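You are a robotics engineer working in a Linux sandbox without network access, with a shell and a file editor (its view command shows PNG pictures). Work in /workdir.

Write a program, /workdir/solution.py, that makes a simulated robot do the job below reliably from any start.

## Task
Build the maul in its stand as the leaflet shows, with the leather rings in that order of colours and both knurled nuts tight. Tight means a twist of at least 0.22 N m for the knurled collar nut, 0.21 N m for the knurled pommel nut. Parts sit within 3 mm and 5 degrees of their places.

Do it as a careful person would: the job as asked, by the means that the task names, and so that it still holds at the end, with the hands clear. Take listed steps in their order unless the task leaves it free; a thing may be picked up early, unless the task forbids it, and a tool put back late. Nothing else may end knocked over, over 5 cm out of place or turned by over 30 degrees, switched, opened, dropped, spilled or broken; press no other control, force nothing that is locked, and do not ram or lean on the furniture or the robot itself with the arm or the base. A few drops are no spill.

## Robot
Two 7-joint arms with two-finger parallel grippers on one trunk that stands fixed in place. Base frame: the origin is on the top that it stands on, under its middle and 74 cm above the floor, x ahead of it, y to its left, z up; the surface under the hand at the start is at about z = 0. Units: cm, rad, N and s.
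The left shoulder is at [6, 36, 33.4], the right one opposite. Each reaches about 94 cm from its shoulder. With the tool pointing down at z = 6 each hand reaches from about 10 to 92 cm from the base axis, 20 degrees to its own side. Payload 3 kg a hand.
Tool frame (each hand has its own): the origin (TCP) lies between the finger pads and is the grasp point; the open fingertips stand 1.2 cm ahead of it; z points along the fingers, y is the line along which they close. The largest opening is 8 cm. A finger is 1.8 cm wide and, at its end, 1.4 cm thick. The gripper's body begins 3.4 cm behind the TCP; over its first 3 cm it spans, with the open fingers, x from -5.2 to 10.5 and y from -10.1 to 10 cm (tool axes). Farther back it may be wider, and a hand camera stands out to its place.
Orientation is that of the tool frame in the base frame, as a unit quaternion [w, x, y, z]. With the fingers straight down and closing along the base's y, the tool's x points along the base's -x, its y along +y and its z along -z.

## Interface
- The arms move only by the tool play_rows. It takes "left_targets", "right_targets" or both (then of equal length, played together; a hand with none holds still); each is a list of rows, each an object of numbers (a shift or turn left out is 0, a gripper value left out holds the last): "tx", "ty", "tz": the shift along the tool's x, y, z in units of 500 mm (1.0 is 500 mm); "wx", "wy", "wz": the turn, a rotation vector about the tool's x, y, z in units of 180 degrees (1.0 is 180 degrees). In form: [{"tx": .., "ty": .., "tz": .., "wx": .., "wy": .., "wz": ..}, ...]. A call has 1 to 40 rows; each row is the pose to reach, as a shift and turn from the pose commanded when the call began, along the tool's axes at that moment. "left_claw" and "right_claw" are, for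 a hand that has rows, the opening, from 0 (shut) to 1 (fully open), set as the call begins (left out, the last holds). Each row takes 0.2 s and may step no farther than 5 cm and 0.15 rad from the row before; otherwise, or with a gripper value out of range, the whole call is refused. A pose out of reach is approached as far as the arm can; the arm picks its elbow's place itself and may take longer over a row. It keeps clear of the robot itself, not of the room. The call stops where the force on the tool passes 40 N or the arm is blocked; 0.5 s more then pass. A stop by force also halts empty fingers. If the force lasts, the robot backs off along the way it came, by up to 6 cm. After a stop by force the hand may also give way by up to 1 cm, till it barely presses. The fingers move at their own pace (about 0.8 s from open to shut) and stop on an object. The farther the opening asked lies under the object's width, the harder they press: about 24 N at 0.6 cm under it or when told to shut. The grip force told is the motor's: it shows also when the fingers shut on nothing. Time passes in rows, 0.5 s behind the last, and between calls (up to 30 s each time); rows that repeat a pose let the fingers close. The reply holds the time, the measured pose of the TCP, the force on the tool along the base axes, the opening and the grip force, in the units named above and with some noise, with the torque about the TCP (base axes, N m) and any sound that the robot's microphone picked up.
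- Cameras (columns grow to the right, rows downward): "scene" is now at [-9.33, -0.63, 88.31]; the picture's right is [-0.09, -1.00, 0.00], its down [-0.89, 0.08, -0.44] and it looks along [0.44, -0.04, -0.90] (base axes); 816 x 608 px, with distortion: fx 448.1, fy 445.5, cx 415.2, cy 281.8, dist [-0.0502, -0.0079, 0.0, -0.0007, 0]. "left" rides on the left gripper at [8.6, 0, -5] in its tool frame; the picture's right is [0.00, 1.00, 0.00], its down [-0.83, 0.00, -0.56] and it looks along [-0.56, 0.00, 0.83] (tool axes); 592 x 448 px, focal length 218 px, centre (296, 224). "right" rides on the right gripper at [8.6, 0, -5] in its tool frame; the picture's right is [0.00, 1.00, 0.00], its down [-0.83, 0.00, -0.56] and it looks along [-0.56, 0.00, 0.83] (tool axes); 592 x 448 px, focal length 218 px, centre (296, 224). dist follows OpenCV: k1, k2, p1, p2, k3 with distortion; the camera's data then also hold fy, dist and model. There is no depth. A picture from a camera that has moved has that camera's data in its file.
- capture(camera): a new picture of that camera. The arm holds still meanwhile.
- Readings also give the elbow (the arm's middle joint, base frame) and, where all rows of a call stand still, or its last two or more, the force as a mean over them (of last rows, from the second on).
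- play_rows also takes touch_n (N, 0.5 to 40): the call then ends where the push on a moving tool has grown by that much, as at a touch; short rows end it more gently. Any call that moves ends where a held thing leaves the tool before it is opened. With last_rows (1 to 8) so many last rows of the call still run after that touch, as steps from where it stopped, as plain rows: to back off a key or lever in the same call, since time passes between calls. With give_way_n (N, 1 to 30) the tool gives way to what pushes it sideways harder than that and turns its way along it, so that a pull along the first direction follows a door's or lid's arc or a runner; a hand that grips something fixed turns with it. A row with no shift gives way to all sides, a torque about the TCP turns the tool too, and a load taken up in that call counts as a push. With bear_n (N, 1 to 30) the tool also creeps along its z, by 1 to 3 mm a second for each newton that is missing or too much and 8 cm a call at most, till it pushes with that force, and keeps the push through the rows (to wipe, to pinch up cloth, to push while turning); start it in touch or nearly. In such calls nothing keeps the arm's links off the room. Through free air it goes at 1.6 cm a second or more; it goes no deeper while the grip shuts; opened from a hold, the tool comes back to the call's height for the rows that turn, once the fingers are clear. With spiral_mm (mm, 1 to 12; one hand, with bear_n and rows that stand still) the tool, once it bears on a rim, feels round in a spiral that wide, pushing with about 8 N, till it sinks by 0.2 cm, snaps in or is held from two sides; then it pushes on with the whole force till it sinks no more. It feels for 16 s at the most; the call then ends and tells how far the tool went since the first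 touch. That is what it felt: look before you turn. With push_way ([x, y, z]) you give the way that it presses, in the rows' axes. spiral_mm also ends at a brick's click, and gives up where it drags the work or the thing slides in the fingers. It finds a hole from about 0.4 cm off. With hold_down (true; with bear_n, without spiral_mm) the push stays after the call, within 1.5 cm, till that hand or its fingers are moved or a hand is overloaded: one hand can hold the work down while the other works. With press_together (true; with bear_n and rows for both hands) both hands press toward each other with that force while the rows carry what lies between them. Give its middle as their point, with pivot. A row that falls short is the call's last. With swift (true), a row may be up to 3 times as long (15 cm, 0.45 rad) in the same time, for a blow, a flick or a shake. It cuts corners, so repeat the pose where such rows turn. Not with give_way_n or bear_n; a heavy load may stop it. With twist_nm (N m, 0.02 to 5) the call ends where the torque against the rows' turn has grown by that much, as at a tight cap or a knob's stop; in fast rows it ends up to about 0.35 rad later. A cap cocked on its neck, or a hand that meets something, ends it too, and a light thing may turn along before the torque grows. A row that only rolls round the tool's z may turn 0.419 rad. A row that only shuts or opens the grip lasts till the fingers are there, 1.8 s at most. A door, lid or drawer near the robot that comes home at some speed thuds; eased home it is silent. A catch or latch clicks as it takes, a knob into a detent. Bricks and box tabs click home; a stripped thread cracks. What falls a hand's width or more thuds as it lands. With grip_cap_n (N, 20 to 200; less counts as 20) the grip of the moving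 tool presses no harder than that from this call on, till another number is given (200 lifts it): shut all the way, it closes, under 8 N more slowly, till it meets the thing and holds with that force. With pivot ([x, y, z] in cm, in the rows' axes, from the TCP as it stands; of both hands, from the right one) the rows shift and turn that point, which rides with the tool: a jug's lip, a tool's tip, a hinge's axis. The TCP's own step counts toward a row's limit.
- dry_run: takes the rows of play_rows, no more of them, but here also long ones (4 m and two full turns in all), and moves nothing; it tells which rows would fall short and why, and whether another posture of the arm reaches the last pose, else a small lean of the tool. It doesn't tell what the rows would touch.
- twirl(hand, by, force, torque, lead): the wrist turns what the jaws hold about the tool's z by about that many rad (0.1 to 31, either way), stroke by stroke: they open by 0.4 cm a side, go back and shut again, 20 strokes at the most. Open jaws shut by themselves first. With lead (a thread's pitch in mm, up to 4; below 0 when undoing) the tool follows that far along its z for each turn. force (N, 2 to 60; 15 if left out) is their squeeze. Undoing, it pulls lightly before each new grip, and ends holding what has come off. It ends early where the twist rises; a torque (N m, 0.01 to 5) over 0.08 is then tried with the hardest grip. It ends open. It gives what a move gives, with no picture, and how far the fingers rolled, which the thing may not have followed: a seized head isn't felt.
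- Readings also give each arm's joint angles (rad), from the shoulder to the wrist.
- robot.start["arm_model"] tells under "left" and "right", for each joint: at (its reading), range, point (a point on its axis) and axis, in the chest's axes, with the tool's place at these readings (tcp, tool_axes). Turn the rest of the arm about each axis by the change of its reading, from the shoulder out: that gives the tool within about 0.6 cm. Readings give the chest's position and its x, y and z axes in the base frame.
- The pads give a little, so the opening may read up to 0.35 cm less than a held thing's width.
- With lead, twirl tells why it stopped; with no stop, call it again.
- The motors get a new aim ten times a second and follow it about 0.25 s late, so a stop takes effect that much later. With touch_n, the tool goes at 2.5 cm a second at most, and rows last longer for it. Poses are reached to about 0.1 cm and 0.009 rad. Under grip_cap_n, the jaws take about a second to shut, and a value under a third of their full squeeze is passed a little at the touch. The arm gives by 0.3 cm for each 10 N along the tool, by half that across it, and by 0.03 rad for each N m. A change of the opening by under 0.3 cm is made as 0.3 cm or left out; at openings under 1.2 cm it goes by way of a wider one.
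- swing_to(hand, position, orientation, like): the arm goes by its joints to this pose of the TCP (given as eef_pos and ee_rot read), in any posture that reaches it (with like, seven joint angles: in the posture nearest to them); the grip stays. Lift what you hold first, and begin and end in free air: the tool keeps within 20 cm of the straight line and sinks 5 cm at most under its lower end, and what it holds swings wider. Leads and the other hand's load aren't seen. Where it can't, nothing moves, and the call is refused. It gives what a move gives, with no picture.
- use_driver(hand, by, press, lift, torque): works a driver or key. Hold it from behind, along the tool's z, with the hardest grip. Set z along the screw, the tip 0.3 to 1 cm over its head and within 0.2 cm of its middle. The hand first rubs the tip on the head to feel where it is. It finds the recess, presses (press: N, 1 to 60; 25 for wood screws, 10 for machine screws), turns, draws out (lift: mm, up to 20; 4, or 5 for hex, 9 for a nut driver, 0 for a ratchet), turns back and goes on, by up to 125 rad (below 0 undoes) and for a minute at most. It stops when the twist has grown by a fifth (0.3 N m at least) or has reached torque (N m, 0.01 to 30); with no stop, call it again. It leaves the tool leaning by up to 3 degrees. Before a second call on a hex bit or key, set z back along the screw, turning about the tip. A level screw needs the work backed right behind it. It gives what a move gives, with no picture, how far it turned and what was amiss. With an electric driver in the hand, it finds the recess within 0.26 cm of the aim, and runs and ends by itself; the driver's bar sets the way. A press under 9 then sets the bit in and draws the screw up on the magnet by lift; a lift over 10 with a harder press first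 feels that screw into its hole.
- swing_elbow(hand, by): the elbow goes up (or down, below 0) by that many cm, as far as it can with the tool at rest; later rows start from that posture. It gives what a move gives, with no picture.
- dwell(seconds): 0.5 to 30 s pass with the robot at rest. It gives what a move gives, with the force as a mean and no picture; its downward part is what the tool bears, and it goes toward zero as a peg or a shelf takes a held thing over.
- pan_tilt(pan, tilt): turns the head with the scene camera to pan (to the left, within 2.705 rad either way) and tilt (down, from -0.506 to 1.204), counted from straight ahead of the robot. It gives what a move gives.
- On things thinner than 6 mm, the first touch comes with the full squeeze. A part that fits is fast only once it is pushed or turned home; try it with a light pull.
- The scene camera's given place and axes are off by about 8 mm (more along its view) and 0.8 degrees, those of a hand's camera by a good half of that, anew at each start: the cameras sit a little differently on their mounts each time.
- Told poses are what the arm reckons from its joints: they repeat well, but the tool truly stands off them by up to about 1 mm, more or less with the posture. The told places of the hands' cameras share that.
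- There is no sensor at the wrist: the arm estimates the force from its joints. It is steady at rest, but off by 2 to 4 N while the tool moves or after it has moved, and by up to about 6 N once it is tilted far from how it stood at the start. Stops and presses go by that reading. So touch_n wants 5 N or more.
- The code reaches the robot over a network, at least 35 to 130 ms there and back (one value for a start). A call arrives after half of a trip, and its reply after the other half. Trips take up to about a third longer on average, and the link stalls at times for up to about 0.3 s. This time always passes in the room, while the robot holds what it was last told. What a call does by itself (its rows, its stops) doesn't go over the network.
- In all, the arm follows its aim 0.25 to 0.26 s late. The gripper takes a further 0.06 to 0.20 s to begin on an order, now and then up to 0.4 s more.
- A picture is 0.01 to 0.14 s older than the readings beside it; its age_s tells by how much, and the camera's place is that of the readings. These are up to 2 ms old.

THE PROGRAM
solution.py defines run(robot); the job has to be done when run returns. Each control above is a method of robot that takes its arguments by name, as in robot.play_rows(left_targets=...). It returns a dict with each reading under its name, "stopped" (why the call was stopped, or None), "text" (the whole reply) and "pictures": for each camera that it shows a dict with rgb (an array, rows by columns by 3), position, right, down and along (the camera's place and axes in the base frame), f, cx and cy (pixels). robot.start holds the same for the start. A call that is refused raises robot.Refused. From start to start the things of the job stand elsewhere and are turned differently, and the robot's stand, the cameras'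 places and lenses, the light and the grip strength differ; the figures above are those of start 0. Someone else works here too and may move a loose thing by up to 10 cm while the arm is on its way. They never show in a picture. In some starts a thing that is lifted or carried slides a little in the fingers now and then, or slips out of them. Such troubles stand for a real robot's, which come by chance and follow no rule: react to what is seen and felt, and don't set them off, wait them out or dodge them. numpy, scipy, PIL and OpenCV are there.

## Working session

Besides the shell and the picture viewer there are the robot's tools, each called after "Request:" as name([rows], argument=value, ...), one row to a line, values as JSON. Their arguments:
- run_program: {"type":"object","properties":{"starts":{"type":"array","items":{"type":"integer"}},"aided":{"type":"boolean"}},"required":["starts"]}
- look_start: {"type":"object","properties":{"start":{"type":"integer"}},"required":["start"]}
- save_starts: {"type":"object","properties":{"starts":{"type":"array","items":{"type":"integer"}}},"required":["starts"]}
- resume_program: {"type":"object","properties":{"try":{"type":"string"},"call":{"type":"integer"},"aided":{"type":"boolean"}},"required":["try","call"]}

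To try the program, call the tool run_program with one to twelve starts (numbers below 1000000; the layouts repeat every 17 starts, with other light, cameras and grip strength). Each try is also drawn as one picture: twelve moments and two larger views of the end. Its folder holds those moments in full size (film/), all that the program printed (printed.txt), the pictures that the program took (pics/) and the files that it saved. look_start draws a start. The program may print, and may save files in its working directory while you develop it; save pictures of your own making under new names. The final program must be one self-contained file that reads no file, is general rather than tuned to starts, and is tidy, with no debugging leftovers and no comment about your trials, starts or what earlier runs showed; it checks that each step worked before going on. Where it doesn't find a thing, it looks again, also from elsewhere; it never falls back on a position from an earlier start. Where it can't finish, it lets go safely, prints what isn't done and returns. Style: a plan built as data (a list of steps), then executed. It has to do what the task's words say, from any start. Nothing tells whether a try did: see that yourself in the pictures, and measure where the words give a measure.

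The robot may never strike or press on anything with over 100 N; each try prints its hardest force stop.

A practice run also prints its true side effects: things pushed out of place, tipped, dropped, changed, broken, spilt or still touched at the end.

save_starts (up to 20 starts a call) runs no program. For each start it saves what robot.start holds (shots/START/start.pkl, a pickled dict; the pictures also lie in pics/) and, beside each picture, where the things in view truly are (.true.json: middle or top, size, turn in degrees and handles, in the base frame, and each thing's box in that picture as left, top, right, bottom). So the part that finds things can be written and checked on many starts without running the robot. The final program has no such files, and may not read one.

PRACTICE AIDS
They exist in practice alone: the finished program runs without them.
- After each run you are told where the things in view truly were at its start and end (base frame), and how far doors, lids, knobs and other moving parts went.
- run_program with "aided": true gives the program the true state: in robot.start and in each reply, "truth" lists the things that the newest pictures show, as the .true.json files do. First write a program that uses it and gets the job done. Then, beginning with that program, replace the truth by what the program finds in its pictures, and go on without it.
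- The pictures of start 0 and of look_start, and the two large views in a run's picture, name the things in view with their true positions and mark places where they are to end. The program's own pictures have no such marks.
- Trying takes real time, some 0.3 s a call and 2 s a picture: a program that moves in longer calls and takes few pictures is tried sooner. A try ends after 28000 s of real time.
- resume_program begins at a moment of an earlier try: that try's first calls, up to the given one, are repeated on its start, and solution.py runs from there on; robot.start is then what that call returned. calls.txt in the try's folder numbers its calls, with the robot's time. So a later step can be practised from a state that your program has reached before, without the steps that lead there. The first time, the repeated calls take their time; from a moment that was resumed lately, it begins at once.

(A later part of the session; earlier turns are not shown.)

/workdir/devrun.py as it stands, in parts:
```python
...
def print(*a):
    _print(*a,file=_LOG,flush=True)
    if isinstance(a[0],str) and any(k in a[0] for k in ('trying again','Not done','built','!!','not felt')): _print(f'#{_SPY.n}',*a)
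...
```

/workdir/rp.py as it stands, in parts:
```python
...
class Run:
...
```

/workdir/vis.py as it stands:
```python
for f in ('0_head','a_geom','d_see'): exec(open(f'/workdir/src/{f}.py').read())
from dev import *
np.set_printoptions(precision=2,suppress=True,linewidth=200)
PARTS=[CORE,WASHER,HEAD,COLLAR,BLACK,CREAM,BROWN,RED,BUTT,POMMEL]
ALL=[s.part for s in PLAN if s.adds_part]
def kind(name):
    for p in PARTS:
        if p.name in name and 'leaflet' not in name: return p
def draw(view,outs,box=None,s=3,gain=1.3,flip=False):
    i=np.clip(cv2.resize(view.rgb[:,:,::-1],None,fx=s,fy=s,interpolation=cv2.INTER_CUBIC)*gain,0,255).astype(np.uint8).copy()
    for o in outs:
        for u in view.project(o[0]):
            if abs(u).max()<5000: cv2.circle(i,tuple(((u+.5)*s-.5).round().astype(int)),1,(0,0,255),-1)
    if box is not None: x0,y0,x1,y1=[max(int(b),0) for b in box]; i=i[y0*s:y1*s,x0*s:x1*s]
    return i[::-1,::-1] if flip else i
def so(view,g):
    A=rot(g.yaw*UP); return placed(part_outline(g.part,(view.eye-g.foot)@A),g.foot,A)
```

```bash
cd /workdir; cat src/d_see.py
```

```text
# ---------------------------------------------------------------- outlines
# An outline is an array of edge points and their tangents, shaped (2, points, 3).


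def placed(outline, origin, axes=np.eye(3)):
    points, tangents = outline @ axes.T
    return np.array([points + origin, tangents])


def joined(*outlines):
    return np.concatenate(outlines, 1)


def rim(radius, z, count=48):
    return np.array([radius * spokes(count) + z * UP, np.cross(UP, spokes(count))])


def segment(start, end, spacing=0.25):
    start, end = np.array(start, float), np.array(end, float)
    shares = np.linspace(0.12, 0.88, int(np.linalg.norm(end - start) / spacing) + 1)[:, None]
    return np.array([start + shares * (end - start), np.ones_like(shares) * unit(end - start)])


def hexagon(across, z):
    """A level hexagon with one flat facing along x."""
    side = segment([across / 2, -across / 12 ** 0.5, z], [across / 2, across / 12 ** 0.5, z])
    return joined(*(placed(side, 0, rot(k * np.pi / 3 * UP)) for k in range(6)))


def stand_outline():
    corners = np.array([[1, 1, 0], [-1, 1, 0], [-1, -1, 0], [1, -1, 0]])
    bolts = [placed(rim(0.55, 1.75, 12), corner * [2.2, 4.77, 0]) for corner in corners]
    socket = placed(joined(hexagon(SOCKET_ACROSS, SOCKET_TOP), hexagon(5.4, SOCKET_TOP)), 0, rot(np.pi / 2 * UP))
    return joined(socket, *bolts)


def tip_outline(eye, top):
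    """The threaded tip of the rod: its end, its sides and the lower border of its thread."""
    toward = unit(at(eye, 0))
    side, ahead = 0.4 * np.cross(UP, toward), spokes(32) @ toward
    return joined(rim(0.31, top, 32)[:, ahead < -0.3], rim(0.4, top - 1.35, 32)[:, ahead > 0.3],
                  *(segment(s * side + (top - 1.35) * UP, s * side + top * UP, 0.12) for s in (-1, 1)))


def part_outline(part, eye):
    """The edges of a part that show from the eye, all in the part's own axes."""
    pieces = [hexagon(FOOT_ACROSS, 1.0)] if part is CORE else []
    rims = np.array([rim(radius, z) for radius, z in [(0, part.profile[0][1]), *part.profile, (0, part.height)]])
    slopes = np.diff(rims[:, 0], axis=0)
    normals = unit(np.cross(rims[1:, 1], slopes))
    facing = ((eye - rims[1:, 0]) * normals).sum(-1) > 0
    creased = (normals[:-1] * normals[1:]).sum(-1) < 0.6
    for edge, shows in zip(rims[1:-1], (facing[:-1] != facing[1:]) | facing[:-1] & creased):
        if np.ptp(edge[0, :, 0]) > 2:
            pieces.append(edge[:, shows])
    for face, spoke in np.argwhere(facing != np.roll(facing, 1, 1)):
        pieces.append(segment(rims[face, 0, spoke], rims[face + 1, 0, spoke], 0.25 + part.height / 60))
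    if part is POMMEL:
        pieces.append(rims[2][:, facing[1]])
    if part.hole and eye[2] > part.height:
        pieces.append(rim(part.hole, part.height, 20))
    return joined(*pieces)


# ---------------------------------------------------------------- seeing


def tone(rgb):
    """Lightness, red over green and green over blue, on a scale where the light is an offset."""
    return np.log(np.maximum(rgb, 0) + 4) @ np.array([[1 / 3, 1, 0], [1 / 3, -1, 1], [1 / 3, 0, -1]], np.float32)


def likeness(tones, colour):
    """From 1 where the tones match a colour to 0; vivid colours get more leeway."""
    plain, glancing = np.array(colour)
    leeway = 0.07 + 0.12 * np.hypot(plain[1], plain[2]) + np.array([0.16, 0, 0])
    off, sheen = (tones - plain) / leeway, (glancing - plain) / leeway
    off -= np.clip(off @ sheen / (sheen @ sheen), 0, 1)[..., None] * sheen
    return np.exp(-0.5 * (off ** 2).sum(-1)).astype(np.float32)


class View:
    """A picture and the pose of its camera, corrected by the way the camera sits on its mount."""

    FINGER_ROW = 286

    def __init__(self, picture, mount=np.zeros(6)):
        self.picture = picture
        self.rgb = np.asarray(picture["rgb"], np.float32)
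        left, _, right = np.linalg.svd(np.stack([picture[key] for key in ("right", "down", "along")], 1))
        self.given = np.array(picture["position"]), left @ right
        self.eye, self.axes = self.given
        self.correct(mount)

    def correct(self, mount):
        eye, axes = self.given
        self.eye, self.axes = eye + axes @ mount[:3], axes @ rot(mount[3:])

    def project(self, points):
        lens = self.picture
        local = (points - self.eye) @ self.axes
        flat = local[..., :2] / np.maximum(local[..., 2:], 0.1)
        if "dist" in lens:
            square = np.minimum((flat ** 2).sum(-1, keepdims=True), 2)
            flat = flat * (1 + lens["dist"][0] * square + lens["dist"][1] * square ** 2)
        return flat * [lens["f"], lens.get("fy", lens["f"])] + [lens["cx"] - 0.5, lens["cy"] - 0.5]

    def shows(self, points):
        """Which points lie in the picture, short of a hand's own fingers."""
        pixels = self.project(points)
        height, width = self.rgb.shape[:2]
        return ((pixels > 2) & (pixels < [width - 3, height - 3 if "dist" in self.picture else self.FINGER_ROW])).all(-1)

    def sample(self, pixels):
        maps = np.clip(pixels, -9, 9999).astype(np.float32).reshape(-1, pixels.shape[-2], 2)
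        return cv2.remap(self.rgb, maps, None, cv2.INTER_LINEAR).reshape(*pixels.shape[:-1], 3)

    def tones(self, points):
        return tone(self.sample(self.project(points)))

    def light(self, grid, seen):
        """The tone that the mat would have at each point of a level grid, as told by bare mat and wood."""
        tones = self.tones(grid)
        offsets = tones - np.where(tones[..., 1:].sum(-1, keepdims=True) > 0.35, WOOD_TONE, 0)
        light = np.array([4.2, -0.05, 0.02])
        for spread in ([0.7, 0.14, 0.18], [0.4, 0.06, 0.09]):
            bare = seen & (np.abs(offsets - light) < spread).all(-1)
            if bare.sum() > 50:
                light = np.median(offsets[bare], 0)
        blur = 3.0 / gap(grid[0, 0], grid[0, 1])
        weight, shade = (cv2.GaussianBlur(np.float32(bare * values), None, blur)
                         for values in (1, offsets[..., 0] - light[0]))
        return light + (shade / (weight + 0.05))[..., None] * [1, 0, 0]

    def daylight(self, centre, leaflet=None):
        """The same for the whole bench around a place."""
        grid = level_grid(at(centre, 0), 25, 0.5)
        hidden = leaflet.hides(self.eye, grid) if leaflet else np.False_
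        return np.median(self.light(grid, self.shows(grid) & ~hidden), (0, 1))

    def normals(self, points, tangents):
        """Pixels of outline points and the directions across the outline there."""
        pixels = self.project(points)
        along = unit(self.project(points + 0.01 * tangents) - pixels)
        return pixels, along[..., ::-1] * [1, -1]

    def contrast(self, points, tangents):
        """From 0 to 1: how plainly the picture has an edge at each outline point."""
        pixels, across = self.normals(points, tangents)
        colours = np.log([self.sample(pixels + side * across) + 10 for side in (-1, -3, 1, 3)])
        narrow, wide = ((colours[:2] - colours[2:]) ** 2).sum(-1)
        return narrow / (narrow + 0.1 * wide + 0.02)

    def edges(self, outline, reach):
        """The strongest edge within reach pixels across each outline point, and the direction across."""
        pixels, across = self.normals(*outline)
        steps = np.arange(-reach - 1, reach + 1.01, 0.25)
        lines = pixels[:, None] + steps[:, None] * across[:, None]
        colours = sum(self.sample(lines + side * across[:, None, ::-1] * [1, -1]) for side in (-1, 0, 1))
        slope = np.linalg.norm(colours[:, 8:] - colours[:, :-8], axis=2)
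        near = np.abs(np.arange(slope.shape[1]) - slope.argmax(1)[:, None]) < 7
        weights = np.maximum(slope - 0.7 * slope.max(1, keepdims=True), 0) * near + 1e-9
        return pixels + (weights @ steps[4:-4] / weights.sum(1))[:, None] * across, across

    def search(self, outline, shifts):
        """The shift at which an outline best meets the picture's edges, and how well."""
        shifts = shifts.reshape(-1, 3)
        scores = self.contrast(outline[0] + shifts[:, None], outline[1]).mean(1)
        return scores.max(), shifts[scores.argmax()]


def fit(model, guess, spread, reaches=(3, 2, 2)):
    """Refine parameters, known to about their spread, until model's (view, outline) pairs lie on edges.

    Also gives the share of the outline points that then have an edge within a pixel."""
    guess = found = np.array(guess, float)
    for reach in reaches:
        edges = [view.edges(outline, reach) for view, outline in model(found)]

        def misses(values):
            return np.concatenate([((view.project(outline[0]) - pixels) * across).sum(1)
                                   for (view, outline), (pixels, across) in zip(model(values), edges)])

        def costs(values):
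            off = misses(values) * 4 / reach
            return np.append(reach / 4 * np.sign(off) * np.log1p(off ** 2) ** 0.5, 0.5 * (values - guess) / spread)

        found = least_squares(costs, found, x_scale=spread, max_nfev=25).x
    return found, float(np.mean(np.abs(misses(found)) < 1))


@dataclass(eq=False)
class Sighting:
    part: Part
    foot: np.ndarray
    score: float
    yaw: float = 0.0


def examine(view, part, foot, leeway):
    """Fit an upright part's outline within leeway of a foot position."""
    best = Sighting(part, foot, 0.0)
    step = np.linalg.norm(view.eye - foot) / view.picture["f"] * 1.5
    for yaw in np.arange(6) * np.pi / 18 if part is CORE else [0.0]:
        axes = rot(yaw * UP)
        outline = placed(part_outline(part, (view.eye - foot) @ axes), foot, axes)
        _, shift = view.search(outline, level_grid(0, leeway, max(step, leeway / 12)))
        score, shift = view.search(outline, level_grid(shift, step, step / 3))
        if score > best.score:
            best = Sighting(part, foot + shift, score, yaw)
    return best


def looks_like(view, part, foot, light):
    """From 0 to 1: whether the top has the part's colour, and a hole where it should have one."""
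    radius, z = (1.25, 1.0) if part is CORE else (0.65 * part.radius, part.height)
    top, middle = (view.tones(foot + rim(r, z)[0]) for r in (radius, 0.25))
    top = np.median(top, 0)
    dark = (top[0] - np.percentile(middle[:, 0], 20)) / 0.3
    hole = 1.0 if part in (CORE, BLACK) else np.clip(dark if part.hole else 2 - dark, 0, 1)
    return likeness(top - light, part.colour) ** 0.3 * (0.6 + 0.4 * hole)


def find_parts(view, parts, centre, half, leaflet, least):
    """Sightings of loose parts within a rectangle: patches of their colour that also have their outline."""
    step = 0.25
    grid = level_grid(at(centre, 0), half, step)
    light = view.light(grid, view.shows(grid) & ~leaflet.hides(view.eye, grid))
    distance = np.linalg.norm(level_grid(0, 5, step), axis=2)
    sightings = []
    for part in parts:
        radius, z = (FOOT_ACROSS / 2, 1.0) if part is CORE else (part.radius, 0.8 * part.height)
        tops = grid + z * UP
        seen = view.shows(tops) & ~leaflet.hides(view.eye, tops)
        inside, around = distance < radius, (distance > radius + 0.8) & (distance < radius + 1.8)
        kernel = np.float32(inside / inside.sum() - 0.7 * around / around.sum())
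        patch = cv2.filter2D(likeness(view.tones(tops) - light, part.colour) * seen, -1, kernel)
        peaks = np.argwhere((patch == maximum_filter(patch, 13)) & (patch > 0.12) & seen)
        for cell in sorted(map(tuple, peaks), key=lambda cell: -patch[cell])[:9]:
            sighting = examine(view, part, grid[cell], 2.4 if part is HEAD else 1.2)
            sighting.score *= looks_like(view, part, sighting.foot, light[cell])
            sightings.append(sighting)
    kept = []
    for sighting in sorted(sightings, key=lambda sighting: -sighting.score):
        if sighting.score > least and all(gap(sighting.foot, other.foot) > 2.6 for other in kept):
            kept.append(sighting)
    return kept


def find_stand(view, centre, half):
    """Where the stand is: all green, with mat and no paper around it; or None."""
    step = 0.4
    grid = level_grid(at(centre, 1.5), half, step)
    seen = view.shows(grid)
    tones = view.tones(grid) - view.light(grid, seen)
    size = np.abs(level_grid(0, 9, step))[..., :2]
    inside, near, far = ((size < np.add([3.3, 5.7], margin)).all(-1) for margin in (0, 1, 3))

    def share(image, mask):
        return cv2.filter2D(np.float32(image * seen), -1, np.float32(mask / mask.sum()))

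    green = np.clip(-10 * tones[..., 1] - 0.6, 0, 1)
    score = share(green, inside) - share(green + likeness(tones, PAPER), far & ~near)
    score *= np.minimum(2.5 * share(likeness(tones, MAT), far & ~near), 1)
    cell = np.unravel_index(score.argmax(), score.shape)
    return at(grid[cell], 0) if score[cell] > 0.45 else None


def calibrate(views, mount, stand, leeway, known=False):
    """How a camera sits on its mount, where the stand is, and how well the views bear that out."""
    outline = stand_outline()

    def model(values):
        for view in views:
            view.correct(values[:6])
        return [(view, placed(outline, values[6:9], rot(values[9] * UP))) for view in views]

    def misses(values):
        pixels = [view.project(shape[0]) - mark for (view, shape), mark in zip(model(values), marks)]
        return np.append(np.concatenate(pixels) / 10, (values - guess) / spread)

    guess = np.array([*mount, *stand, 0.0])
    spread = np.array([0.6] * 3 + [0.015] * 3 + ([0.01] * 4 if known else [3, 3, 0.01, 0.01]))
    marks = [view.project(shape[0] + view.search(shape, level_grid(0, leeway, 0.15))[1]) for view, shape in model(guess)]
    found, quality = fit(model, least_squares(misses, guess, x_scale=spread, loss="soft_l1").x, spread, (3, 3, 2, 2))
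    return found[:6], at(found[6:8], 0), quality


@dataclass
class Leaflet:
    """The leaning board of instructions, whose drawings must not be taken for parts."""

    edge: np.ndarray  # middle of its lower edge
    yaw: float

    HALF_WIDTH, LENGTH, LEAN = 21.0, 30.6, np.pi / 6

    @property
    def axes(self):
        """Into the board, along its lower edge, and up its slope."""
        return rot(self.yaw * UP) @ rot([0, self.LEAN, 0])

    def hides(self, eye, points):
        eye, points = (eye - self.edge) @ self.axes, (points - self.edge) @ self.axes
        share = eye[0] / np.where(points[..., 0] == eye[0], 1e-6, eye[0] - points[..., 0])
        _, side, up = np.moveaxis(eye + share[..., None] * (points - eye), -1, 0)
        return (share > 0) & (share < 1) & (np.abs(side) < self.HALF_WIDTH + 0.5) & (up > -1) & (up < self.LENGTH + 1)

    def border(self, margin):
        """Points that lie a margin inside the board's lower edge and the lower ends of its sides."""
        side = self.HALF_WIDTH - margin
        points = [(0, y, margin) for y in np.linspace(-19, 19, 14)]
        points += [(0, y, z) for y in (-side, side) for z in np.linspace(2, 10, 5)]
        return np.array(points) @ self.axes.T + self.edge


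def find_leaflet(view, stand):
    """The leaflet behind the stand: paper inside its border and none outside."""
    light = view.daylight(stand)
    places = level_grid(stand + [16, 0, 0], (9, 18), 0.4).reshape(-1, 3)
    options = []
    for yaw in np.linspace(-0.2, 0.2, 17):
        inside, outside = (likeness(view.tones(Leaflet(places[:, None], yaw).border(margin)) - light, PAPER).mean(1)
                           for margin in (0.4, -0.4))
        options.append((np.max(inside - outside), Leaflet(places[np.argmax(inside - outside)], yaw)))
    score, leaflet = max(options, key=lambda option: option[0])
    return leaflet if score > 0.15 else None


def sharpen(view, thing):
    """Fit a sighting to a fraction of a pixel."""
    axes = rot(thing.yaw * UP)
    outline = part_outline(thing.part, (view.eye - thing.foot) @ axes)
    found, _ = fit(lambda values: [(view, placed(outline, at(values, 0), rot(values[2] * UP)))],
                   [*thing.foot[:2], thing.yaw], np.array([0.5, 0.5, 0.2 if thing.part is CORE else 1e-3]))
    thing.foot, thing.yaw = at(found, 0), found[2]


def find_held(view, part, foot, axes, tcp, tool, standing):
    """The pose of a part between the fingers, where it may have slid or swung from the pose expected.

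    One picture cannot tell a slide downward from one toward the camera. So a part that still stands on the
    bench is taken to have slid level, and a lifted one downward."""
    eye = (view.eye - foot) @ axes
    outline = part_outline(part, eye)
    play = np.array([0.3, 0.1, 0.002] if standing else [0.002, 0.1, 0.3])
    if part is CORE:
        outline, play[:2] = joined(outline, tip_outline(eye, part.height)), 0.002
    ways = np.array([np.cross(tool[:, 1], UP), tool[:, 1], UP])

    def pose(values):
        turn = rot(values[3] * tool[:, 1])
        return tcp + turn @ (foot - tcp) + values[:3] @ ways, turn @ axes @ rot(values[4] * UP)

    def model(values):
        return [(view, placed(outline * (1 + values[5] * (1 - UP)), *pose(values)))]

    slides = (level_grid(0, (4, 2), 0.25).reshape(-1, 3)[:, [0, 1, 0]] * play) @ ways
    options = []
    for swing in np.linspace(-1, 1, 11) * min(0.5, 1 / part.grip):
        score, shift = view.search(model(np.array([0, 0, 0, swing, 0, 0]))[0][1], slides)
        options.append((score - 0.1 * abs(swing) - 0.03 * np.linalg.norm(shift), [*(ways @ shift), swing, 0, 0]))
    _, guess = max(options, key=lambda option: option[0])
    return pose(fit(model, guess, np.array([*play, 0.1, 0.01 if part is CORE else 1e-3, 0.03]))[0])


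def find_axis(view, outline, axis):
    """Where an outline that belongs on the maul's axis shows, close to where it is expected."""
    _, shift = view.search(placed(outline, axis), level_grid(0, 0.27, 0.03))
    found, _ = fit(lambda values: [(view, placed(outline, at(values, 0)))], (axis + shift)[:2], np.full(2, 0.03), [1.5])
    return at(found, 0)


def find_gap(view, nut, seat):
    """How high a nut on the rod stands over its seat; None if it does not show."""
    outline = placed(part_outline(nut, view.eye - seat - 0.5 * UP), seat)
    aside = np.linspace(-0.2, 0.2, 9)[:, None, None] * unit(np.cross(UP, view.eye - seat))
    _, shift = view.search(outline, aside + np.arange(-0.3, 1.5, 0.04)[:, None] * UP)
    found, quality = fit(lambda values: [(view, placed(outline, values))], shift, np.array([0.01, 0.01, 0.3]), (2, 1.5))
    return found[2] if quality > 0.4 else None


def sits_at(view, part, foot, leaflet):
    """Whether a view from above shows a part at a place on the maul's axis, by its far edge and its colour."""
    eye = view.eye - foot
    if part is CORE:
        tip = tip_outline(eye, part.height)
        seated, proud = (view.search(placed(tip, foot + z * UP), level_grid(0, 0.2, 0.04))[0] for z in (0, 0.8))
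        print("sits", seated, proud)  # DEV
        return seated > max(proud, 0.5)
    outline = part_outline(part, eye)
    far = (outline[0] @ unit(at(eye, 0)) < 0.2 * part.radius) & (outline[0, :, 2] > part.height / 2)
    beside_rod = np.abs(outline[0] @ unit(np.cross(UP, eye))) > 0.65
    edge, shift = view.search(placed(outline[:, far & beside_rod], foot), level_grid(0, 0.2, 0.04))
    print("sits", edge, looks_like(view, part, foot + shift, view.daylight(foot, leaflet)))  # DEV
    return edge > 0.55 and looks_like(view, part, foot + shift, view.daylight(foot, leaflet)) > 0.4
```

```bash
cd /workdir; cat rp.py fake.py t25.py; ls runs | tail -14
```

```text
"""replay helper: pictures of a run by call number, with calibrated mounts"""
from vis import *
import pickle,os,re
class Run:
    def __init__(s,name):
        s.d=f'/workdir/runs/{name}/'
        st=sorted(glob.glob(s.d+'state_*.pkl'),key=lambda f:int(re.findall(r'state_(\d+)',f)[0]))
        s.state=pickle.load(open(st[0],'rb'))
        caps=[int(l.split()[0]) for l in open(s.d+'calls.txt') if 'capture' in l]
        pics=sorted((f for f in glob.glob(s.d+'pics/*.png') if not os.path.basename(f).startswith('000')),key=lambda f:int(os.path.basename(f).split('_')[0]))
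        s.pic=dict(zip(caps[-len(pics):],pics)); s.log=open(s.d+'log.txt').read().split('\n')
    def view(s,n):
        f=s.pic[n]; k=0 if 'left' in f else 1
        v=View(load(f),s.state['scene_mount'] if 'scene' in f else s.state['arms'][k][0]); v.axis=s.state['arms'][k][1]; v.hand='LR'[k]
        eye,A=v.given; C=np.array([[0,1,0],[-0.829,0,-0.559],[-0.559,0,0.829]]).T
        v.tool=A@C.T; v.tcp=eye-v.tool@[8.6,0,-5]
        return v
    def lines(s,key):
        for l in s.log:
            m=re.match(r'#(\d+) '+key+r' ?(.*)',l)
            if m: yield int(m[1]),m[2]
def truth(l):
    m=re.search(r'TRUE \[(.*?)\] yaw (\S+) tilt (\S+) z \[(.*?)\]',l)
    return (np.array(eval(m[1])),float(m[2]),float(m[3]),eval(m[4])) if m else None
def kindof(l): return next(p for p in PARTS if l.startswith(p.name))
def zoom(v,outs,centre,half=40,s=6,gain=1.3):
    c=v.project(centre); return draw(v,outs,(c[0]-half,c[1]-half,c[0]+half,c[1]+half),s,gain,True)
import pickle,json,sys,time
for f in ('0_head','a_geom','d_see','b_kin','c_arm','e_job'): exec(open(f'/workdir/src/{f}.py').read())
np.set_printoptions(precision=2,suppress=True,linewidth=200)
PARTS=[CORE,WASHER,HEAD,COLLAR,BLACK,CREAM,BROWN,RED,BUTT,POMMEL]
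def kind(name):
    for p in PARTS:
        if p.name in name and 'leaflet' not in name: return p
class Fake:
    class Refused(Exception): pass
    def __init__(s,n):
        s.start=pickle.load(open(f'/workdir/shots/{n}/start.pkl','rb')); s.r=dict(s.start); s.n=0
        s.ch={h:Chain(s.start['arm_model'][h],np.array(s.start['chest position']),np.array(s.start['chest axes'])) for h in('left','right')}
    def set(s,h,q):
        p,A=s.ch[h].tool(q); s.r[h+'_joint angles']=q; s.r[h+'_eef_pos']=p; s.r[h+'_ee_rot']=np.roll(Rotation.from_matrix(A).as_quat(),1); s.n+=1
        return dict(s.r,stopped=None,text='')
    def swing_to(s,hand,position,orientation,like):
        A=Rotation.from_quat(np.roll(orientation,-1)).as_matrix()
        return s.set(hand,s.ch[hand].solve(np.array([like]),np.array(position),A,5)[0][0])
    def play_rows(s,**a):
        h='left' if 'left_targets' in a else 'right'; q=np.array([s.r[h+'_joint angles']]); p,A=s.ch[h].tool(q[0])
        for r in a[h+'_targets']:
            q=s.ch[h].solve(q,p+A@np.array([r['tx'],r['ty'],r['tz']])*50,A@rot(np.array([r['wx'],r['wy'],r['wz']])*np.pi),4)[0]
        if h+'_claw' in a: s.r[h+'_width']=8*a[h+'_claw']
        return s.set(h,q[0])
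    def dry_run(s,**a): return dict(text='every row is in reach')
    def pan_tilt(s,**a): return {}
def layout(n):
    D={}; L=None
    for k in (n,n+17,n+34,510+n,493+n,*[s for s in range(900000,900020) if s%17==n]):
        for c in ('scene','left','right'):
            try: T=json.load(open(f'/workdir/shots/{k}/pics/000_{c}.true.json'))['things']
            except FileNotFoundError: continue
            for t in T:
                if kind(t['name']): D[tuple(np.round(t['centre'][:2]))]=Sighting(kind(t['name']),at(t['centre'],0),.8,np.radians(t['yaw']))
                if t['name']=='maul leaflet': y=np.radians(t['yaw']+90); L=Leaflet(at(np.array(t['centre'])-9.65*heading(y),0),y)
    return list(D.values()),L
STAND={n:np.array([36,4.5,0.]) for n in range(17)}
STAND.update({2:np.array([31,9.5,0]),8:np.array([36,9.5,0]),9:np.array([26,4.5,0]),11:np.array([36,9.5,0]),12:np.array([36,14.5,0]),14:np.array([31,9.5,0]),15:np.array([36,9.5,0]),16:np.array([36,44.5,0])})
exec(open('/workdir/fake.py').read())
def setup(n):
    b=Bench(Fake(n if n else 17) if False else Fake([k for k in (n+17,n+34,510+n,493+n) if __import__('os').path.exists(f'/workdir/shots/{k}/start.pkl')][0]))
    things,L=layout(n); b.stand=STAND[n]; b.leaflet=L
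    b.set_walls(b.stand[0]+36.5,b.stand[1]-109)
    b.room.solids["stand"]=box(b.stand,(-3.4,-5.8,0),(3.4,5.8,2)); b.room.solids["next leaflet"]=board(b.stand+[14.5,0,0],0,-200,-52)
    b.room.solids["leaflet"]=board(L.edge,L.yaw,-22,22)
    for a in b.arms: a.axis=b.stand; a.reach(at(a.pos,36))
    b.room.solids["u"]=box((0,0),(-10,-200,0),(200,200,22))
    for a in b.arms: b.park(a)
    del b.room.solids['u']; b.note(things); return b
def level(b,thing):
    part=thing.part; opening=2*part.radius+1.4+(part is CORE)
    for k,(tilts,standoff) in enumerate((([0],13.5),([0,0.26,-0.26],8),([0.47,-0.52,-0.78],8))):
        grasps=[(at(thing.foot,max(part.grip,1.2*np.cos(t)+0.9*abs(np.sin(t))+0.13)),tool_axes(y,t)) for t in tilts for y in YAWS]
        paths=[[(p-back*A[:,2],A) for back in (standoff,7.5,4.5,2,0)] for p,A in grasps]
        ok=''.join(a.name[0] for a in b.arms if a.rank(paths,opening,[thing],0,3))
        if ok: return k,ok
    return 9,''
def stack(b,top):
    b.room.posts['rod']=(*b.stand[:2],0.7,21.6)
    if top>2.5: b.room.posts['head']=(*b.stand[:2],2.7,min(top,9))
    if top>9: b.room.posts['stack']=(*b.stand[:2],1.95,top)
if __name__=='__main__':
  for n in map(int,sys.argv[1:]):
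    b=setup(n); out=[]; cnt=len(b.loose)
    for st in PLAN:
        if st.action=='tighten': continue
        c=[t for t in b.loose if t.part is st.part]
        if not c: out.append('?'+st.part.name[:5]); continue
        t=min(c,key=lambda t:gap(t.foot,b.stand)); k,ok=level(b,t); d=gap(t.foot,b.stand)
        if k or d<10: out.append(f'{st.part.name[:5]} d{d:.1f} {t.foot[:2]} L{k}{ok}')
        b.forget(t); stack(b,st.seat+st.part.height if st.part is not CORE else 0)
    print(n,cnt,*out,sep=' | ',flush=True)
041_start5
042_start1
043_start51
043_start53
043_start54
043_start55
043_start56
043_start60
043_start61
043_start62
043_start63
043_start65
043_start66
043_start67
```

```bash
cd /workdir; for d in runs/043*; do echo == $d; cat $d/printed.txt | cut -c1-140 | head -24; done
```

```text
== runs/043_start51
#77 the pommel nut is not where it was seen; trying again
#287 the black leather ring is not where it was seen; trying again
#359 the brown leather ring is not where it was seen; trying again
#621 The maul is built.
cpu 24 calls 622
== runs/043_start53
#95 the core is not where it was seen; trying again
#134 no core is to be seen; trying again
#169 the core is not where it was seen; trying again
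#208 no core is to be seen; trying again
#246 no core is to be seen; trying again
#277 no core is to be seen; trying again
#317 no core is to be seen; trying again
#357 no core is to be seen; trying again
#361 Not done: insert (core), thread (brass washer), thread (nylon head), thread (collar nut), tighten from the side (collar nut), thread (b
cpu 75 calls 362
== runs/043_start54
#73 the black leather ring is not where it was seen; trying again
#391 the red leather ring is not where it was seen; trying again
#426 no red leather ring is to be seen; trying again
#460 no red leather ring is to be seen; trying again
#494 no red leather ring is to be seen; trying again
#528 no red leather ring is to be seen; trying again
#562 no red leather ring is to be seen; trying again
#594 no red leather ring is to be seen; trying again
#628 no red leather ring is to be seen; trying again
#632 Not done: thread (red leather ring), thread (brown leather ring), thread (brown leather ring), thread (cream leather ring), thread (bla
cpu 38 calls 633
== runs/043_start55
#337 the black leather ring has slipped out of the fingers; trying again
#513 the cream leather ring is not where it was seen; trying again
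#633 The maul is built.
cpu 26 calls 634
== runs/043_start56
#303 The collar nut is wrung with the hardest grip, but a twist of 0.22 N m was not felt.
#526 the black leather ring is not where it was seen; trying again
#540 no hand can get at the black leather ring; trying again
#540 no hand can get at the black leather ring; trying again
#540 no hand can get at the black leather ring; trying again
#540 no hand can get at the black leather ring; trying again
#540 no hand can get at the black leather ring; trying again
#540 no hand can get at the black leather ring; trying again
#540 no hand can get at the black leather ring; trying again
#543 Not done: thread (black leather ring), thread (butt plate), thread (pommel nut), tighten from above (pommel nut)
cpu 27 calls 544
== runs/043_start60
#343 no hand can get at the brown leather ring; trying again
#343 no hand can get at the brown leather ring; trying again
#343 no hand can get at the brown leather ring; trying again
#343 no hand can get at the brown leather ring; trying again
#359 there is no place to put the brown leather ring down; trying again
#452 the brown leather ring is not where it was seen; trying again
#621 The maul is built.
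cpu 43 calls 622
== runs/043_start61
#126 no hand can get at the nylon head; trying again
#138 no hand can get at the nylon head; trying again
#147 no hand can get at the nylon head; trying again
#161 no hand can get at the nylon head; trying again
#173 no hand can get at the nylon head; trying again
#183 no hand can get at the nylon head; trying again
#193 no hand can get at the nylon head; trying again
#206 no hand can get at the nylon head; trying again
#210 Not done: thread (nylon head), thread (collar nut), tighten from the side (collar nut), thread (black leather ring), thread (cream leat
cpu 14 calls 211
== runs/043_start62
#592 the black leather ring is not where it was seen; trying again
#626 no black leather ring is to be seen; trying again
#661 no black leather ring is to be seen; trying again
#696 no black leather ring is to be seen; trying again
#730 no black leather ring is to be seen; trying again
#765 no black leather ring is to be seen; trying again
#799 no black leather ring is to be seen; trying again
#835 no black leather ring is to be seen; trying again
#839 Not done: thread (black leather ring), thread (butt plate), thread (pommel nut), tighten from above (pommel nut)
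cpu 54 calls 840
== runs/043_start63
#160 the nylon head has slipped out of the fingers; trying again
#345 the black leather ring is not where it was seen; trying again
#545 the black leather ring is not where it was seen; trying again
#579 no black leather ring is to be seen; trying again
#614 no black leather ring is to be seen; trying again
#647 no black leather ring is to be seen; trying again
#682 no black leather ring is to be seen; trying again
#717 no black leather ring is to be seen; trying again
#751 no black leather ring is to be seen; trying again
#764 no hand can get at the black leather ring; trying again
#767 Not done: thread (black leather ring), thread (butt plate), thread (pommel nut), tighten from above (pommel nut)
cpu 40 calls 768
== runs/043_start65
#181 the collar nut is not where it was seen; trying again
#219 no collar nut is to be seen; trying again
#258 no collar nut is to be seen; trying again
#298 no collar nut is to be seen; trying again
#338 no collar nut is to be seen; trying again
#377 no collar nut is to be seen; trying again
#415 no collar nut is to be seen; trying again
#454 no collar nut is to be seen; trying again
#458 Not done: thread (collar nut), tighten from the side (collar nut), thread (black leather ring), thread (cream leather ring), thread (br
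cpu 66 calls 459
== runs/043_start66
#110 the brass washer has slipped out of the fingers; trying again
#365 the brown leather ring is not where it was seen; trying again
#473 the brown leather ring is not where it was seen; trying again
#508 no brown leather ring is to be seen; trying again
#543 no brown leather ring is to be seen; trying again
#577 no brown leather ring is to be seen; trying again
#611 no brown leather ring is to be seen; trying again
#646 no brown leather ring is to be seen; trying again
#681 no brown leather ring is to be seen; trying again
#717 no brown leather ring is to be seen; trying again
#720 Not done: thread (brown leather ring), thread (cream leather ring), thread (black leather ring), thread (butt plate), thread (pommel nu
cpu 52 calls 721
== runs/043_start67
#154 the brass washer is not where it was seen; trying again
#391 The collar nut is wrung with the hardest grip, but a twist of 0.22 N m was not felt.
#446 the brown leather ring is not where it was seen; trying again
#544 the brown leather ring is not where it was seen; trying again
#572 no brown leather ring is to be seen; trying again
#600 no brown leather ring is to be seen; trying again
#628 no brown leather ring is to be seen; trying again
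#657 no brown leather ring is to be seen; trying again
#685 no brown leather ring is to be seen; trying again
#713 no brown leather ring is to be seen; trying again
#742 no brown leather ring is to be seen; trying again
#744 Not done: thread (brown leather ring), thread (brown leather ring), thread (cream leather ring), thread (black leather ring), thread (b
cpu 42 calls 745
```

```bash
cd /workdir; awk -F'[# ]' '$2>=112 && $2<=148' runs/043_start61/log.txt | cut -c1-330; echo; sed -n '115,140p' runs/043_start61/calls.txt | cut -c1-200
```

```text
#112 sits_at brass washer 2.2 True TRUE [35.9, 4.5, 2.6] yaw 6.0 tilt 0 z [2.2, 3.0]
#112 STATE done 4
#120 dry_run right hand would fall short: row 5 (row 5: the arm would meet the robot's body; short by 0.6 cm and 0.0 rad; no clear posture reaches the last pose from here; it does wit
#122 dry_run right hand would fall short: row 5 (row 5: the arm would meet the robot's body; short by 0.6 cm and 0.0 rad; no clear posture reaches the last pose from here; it does wit
#124 dry_run right hand would fall short: row 5 (row 5: the arm would meet the robot's body; short by 0.6 cm and 0.0 rad; no clear posture reaches the last pose from here; it does wit
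#126 dry_run right hand would fall short: row 5 (row 5: the arm would meet the robot's body; short by 1.4 cm and 0.0 rad; no clear posture reaches the last pose from here; it does wit
#128 dry_run right hand would fall short: row 5 (row 5: the arm would meet the robot's body; short by 0.6 cm and 0.0 rad; no clear posture reaches the last pose from here; it does wit
#132 dry_run right hand would fall short: row 5 (row 5: the arm would meet the robot's body; short by 0.6 cm and 0.0 rad; no clear posture reaches the last pose from here; it does wit
#134 dry_run right hand would fall short: row 5 (row 5: the arm would meet the robot's body; short by 0.6 cm and 0.0 rad; no clear posture reaches the last pose from here; it does wit
#136 dry_run right hand would fall short: row 5 (row 5: the arm would meet the robot's body; short by 0.6 cm and 0.0 rad; no clear posture reaches the last pose from here; it does wit
#138 dry_run right hand would fall short: row 5 (row 5: the arm would meet the robot's body; short by 1.4 cm and 0.0 rad; no clear posture reaches the last pose from here; it does wit
#140 dry_run right hand would fall short: row 5 (row 5: the arm would meet the robot's body; short by 0.6 cm and 0.0 rad; no clear posture reaches the last pose from here; it does wit
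#143 dry_run right hand would fall short: row 5 (row 5: the arm would meet the robot's body; short by 0.6 cm and 0.0 rad; no clear posture reaches the last pose from here; it does wit
#145 dry_run right hand would fall short: row 5 (row 5: the arm would meet the robot's body; short by 0.6 cm and 0.0 rad; no clear posture reaches the last pose from here; it does wit
#147 dry_run right hand would fall short: row 5 (row 5: the arm would meet the robot's body; short by 1.4 cm and 0.0 rad; no clear posture reaches the last pose from here; it does wit

115 190.4 s swing_to
116 193.6 s swing_to
117 195.6 s swing_to
118 198.3 s swing_to
119 200.8 s swing_to
120 200.9 s dry_run
121 202.5 s swing_to
122 202.6 s dry_run
123 204.3 s swing_to
124 204.4 s dry_run
125 207.0 s swing_to
126 207.1 s dry_run
127 209.4 s swing_to
128 209.5 s dry_run
129 210.8 s swing_to
130 212.0 s swing_to
131 214.2 s swing_to
132 214.2 s dry_run
133 215.9 s swing_to
134 216.1 s dry_run
135 218.5 s swing_to
136 218.6 s dry_run
137 220.5 s swing_to
138 220.6 s dry_run
139 222.8 s swing_to
140 222.9 s dry_run
```

```bash
cd /workdir; awk -F'[# ]' '$2>=60 && $2<=97' runs/043_start53/log.txt | cut -c1-250; echo;  awk -F'[# ]' '$2>=515 && $2<=543' runs/043_start56/log.txt | cut -c1-200
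```

```text
#69 calibrate 7 [ 0.24 -0.34 -0.79] [0.8 2.5 3.2] [30.93  9.5   0.  ] 0.97
#69 STATE done 1
#69 STATE done 2
#73 sharpen core [26.72 39.87  0.  ] 46.1 0.72 TRUE [26.7, 39.9, 10.2] yaw -15.0 tilt 0 z [0.0, 20.4]
#76 sharpen core [26.73 39.88  0.  ] 46.2 0.86 TRUE [26.7, 39.9, 10.2] yaw -15.0 tilt 0 z [0.0, 20.4]
#81 find_held core foot [26.72 39.85 -0.01] intool [-13.2   -0.01  13.41] lean [40.2  0. ] yaw 45.9 TRUE [26.7, 39.9, 10.2] yaw -14.0 tilt 0 z [0.0, 20.5]
#83 find_held core foot [32.07 41.32  5.97] intool [-13.    -0.01  13.22] lean [40.2  0. ] yaw 45.6 TRUE [32.1, 41.3, 15.9] yaw -14.0 tilt 0 z [5.7, 26.2]
#95 ODD [('maul core', [35.8, -11.3, 1.1], 94)]

#517 842.4 play_ l [22.89, 0.63, 1.51] F [0.7, 1.5, 0.2] w 3.12 stopped in row 10 (left hand): the force on the tool changed by as much as was asked; the commanded pose now lies on the row's line, as 
#523 sharpen black leather ring [22.8   0.74  0.  ] -0.0 0.73 TRUE [22.9, 0.6, 0.5] yaw -87.0 tilt 0 z [0.0, 1.0]
```

```bash
cd /workdir; awk -F'[# ]' '$2>=495 && $2<=545' runs/043_start56/log.txt | cut -c1-260; sed -n '500,542p' runs/043_start56/calls.txt | cut -c1-60 | tr '\n' ';'; echo; sed -n '80,96p' runs/043_start53/calls.txt | cut -c1-60| tr '\n' ';'; ls runs/043_start53/ runs/043_start53/film
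```

```text
#503 sharpen black leather ring [ 25.68 -32.2    0.  ] 0.0 0.77 TRUE [25.7, -32.3, 0.5] yaw -27.0 tilt 0 z [0.0, 1.0]
#506 sharpen black leather ring [ 25.68 -32.17   0.  ] 0.0 0.74 TRUE [25.7, -32.3, 0.5] yaw -27.0 tilt 0 z [0.0, 1.0]
#511 find_held black leather ring foot [ 25.62 -32.11   0.  ] intool [ 0.4  -0.06  1.45] lean [-14.8  -0. ] yaw 0.0 TRUE [25.6, -32.2, 0.5] yaw -27.0 tilt 0 z [0.0, 1.0]
#513 find_held black leather ring foot [ 27.4  -31.11   7.79] intool [ 0.4  -0.06  1.43] lean [-15.  -0.] yaw 0.0 TRUE [27.4, -31.3, 8.3] yaw -27.0 tilt 0 z [7.8, 8.8]
#517 842.4 play_ l [22.89, 0.63, 1.51] F [0.7, 1.5, 0.2] w 3.12 stopped in row 10 (left hand): the force on the tool changed by as much as was asked; the commanded pose now lies on the row's line, as far along as the tool got
#523 sharpen black leather ring [22.8   0.74  0.  ] -0.0 0.73 TRUE [22.9, 0.6, 0.5] yaw -87.0 tilt 0 z [0.0, 1.0]
500 822.5 s swing_to;501 822.7 s dry_run;502 823.8 s play_rows;503 823.9 s capture;504 824.1 s dry_run;505 825.5 s play_rows;506 825.6 s capture;507 825.7 s dry_run;508 826.7 s play_rows;509 831.3 s play_rows;510 832.7 s play_rows;511 832.8 s capture;512 834.6 s play_rows;513 834.7 s capture;514 838.0 s swing_to;515 838.1 s dry_run;516 839.7 s play_rows;517 842.4 s play_rows;518 843.6 s play_rows;519 845.4 s play_rows;520 847.0 s swing_to;521 847.1 s dry_run;522 848.1 s play_rows;523 848.2 s capture;524 848.4 s dry_run;525 850.0 s play_rows;526 850.1 s capture;527 851.7 s play_rows;528 853.7 s swing_to;529 856.0 s swing_to;530 859.0 s swing_to;531 862.0 s swing_to;532 863.1 s pan_tilt;533 863.3 s capture;534 866.7 s swing_to;535 869.5 s swing_to;536 872.1 s swing_to;537 873.9 s swing_to;538 874.0 s capture;539 876.1 s swing_to;540 876.2 s capture;541 884.7 s swing_to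;542 887.9 s swing_to;
80 141.9 s play_rows;81 142.0 s capture;82 143.7 s play_rows;83 143.8 s capture;84 146.8 s swing_to;85 148.3 s swing_to;86 150.1 s swing_to;87 150.1 s dry_run;88 152.4 s play_rows;89 155.4 s play_rows;90 156.8 s play_rows;91 158.5 s play_rows;92 160.7 s swing_to;93 160.8 s dry_run;94 161.7 s play_rows;95 161.8 s capture;96 165.2 s swing_to;runs/043_start53/:
calls.txt
film
film.png
log.txt
pics
printed.txt
solution.py
state_69.pkl

runs/043_start53/film:
00_0s.png
01_32s.png
02_72s.png
03_108s.png
04_157s.png
05_216s.png
06_324s.png
07_403s.png
08_511s.png
09_575s.png
10_661s.png
11_711s.png
```

```bash
cd /workdir; cat > t33.py <<'E'
from rp import *
r=Run('043_start61')
print([ (k,v.split('/')[-1]) for k,v in r.pic.items() if 'scene' in v])
ims=[cv2.imread(v) for k,v in r.pic.items() if 'scene' in v]
cv2.imwrite('v/a.png',np.hstack([ims[1],cv2.imread(sorted(glob.glob('runs/043_start61/film/*'))[8])[:608] if 0 else ims[-1]]))
E
python3 t33.py
```

```text
[(7, '009_scene.png'), (39, '050_scene.png'), (211, '245_scene.png')]
```

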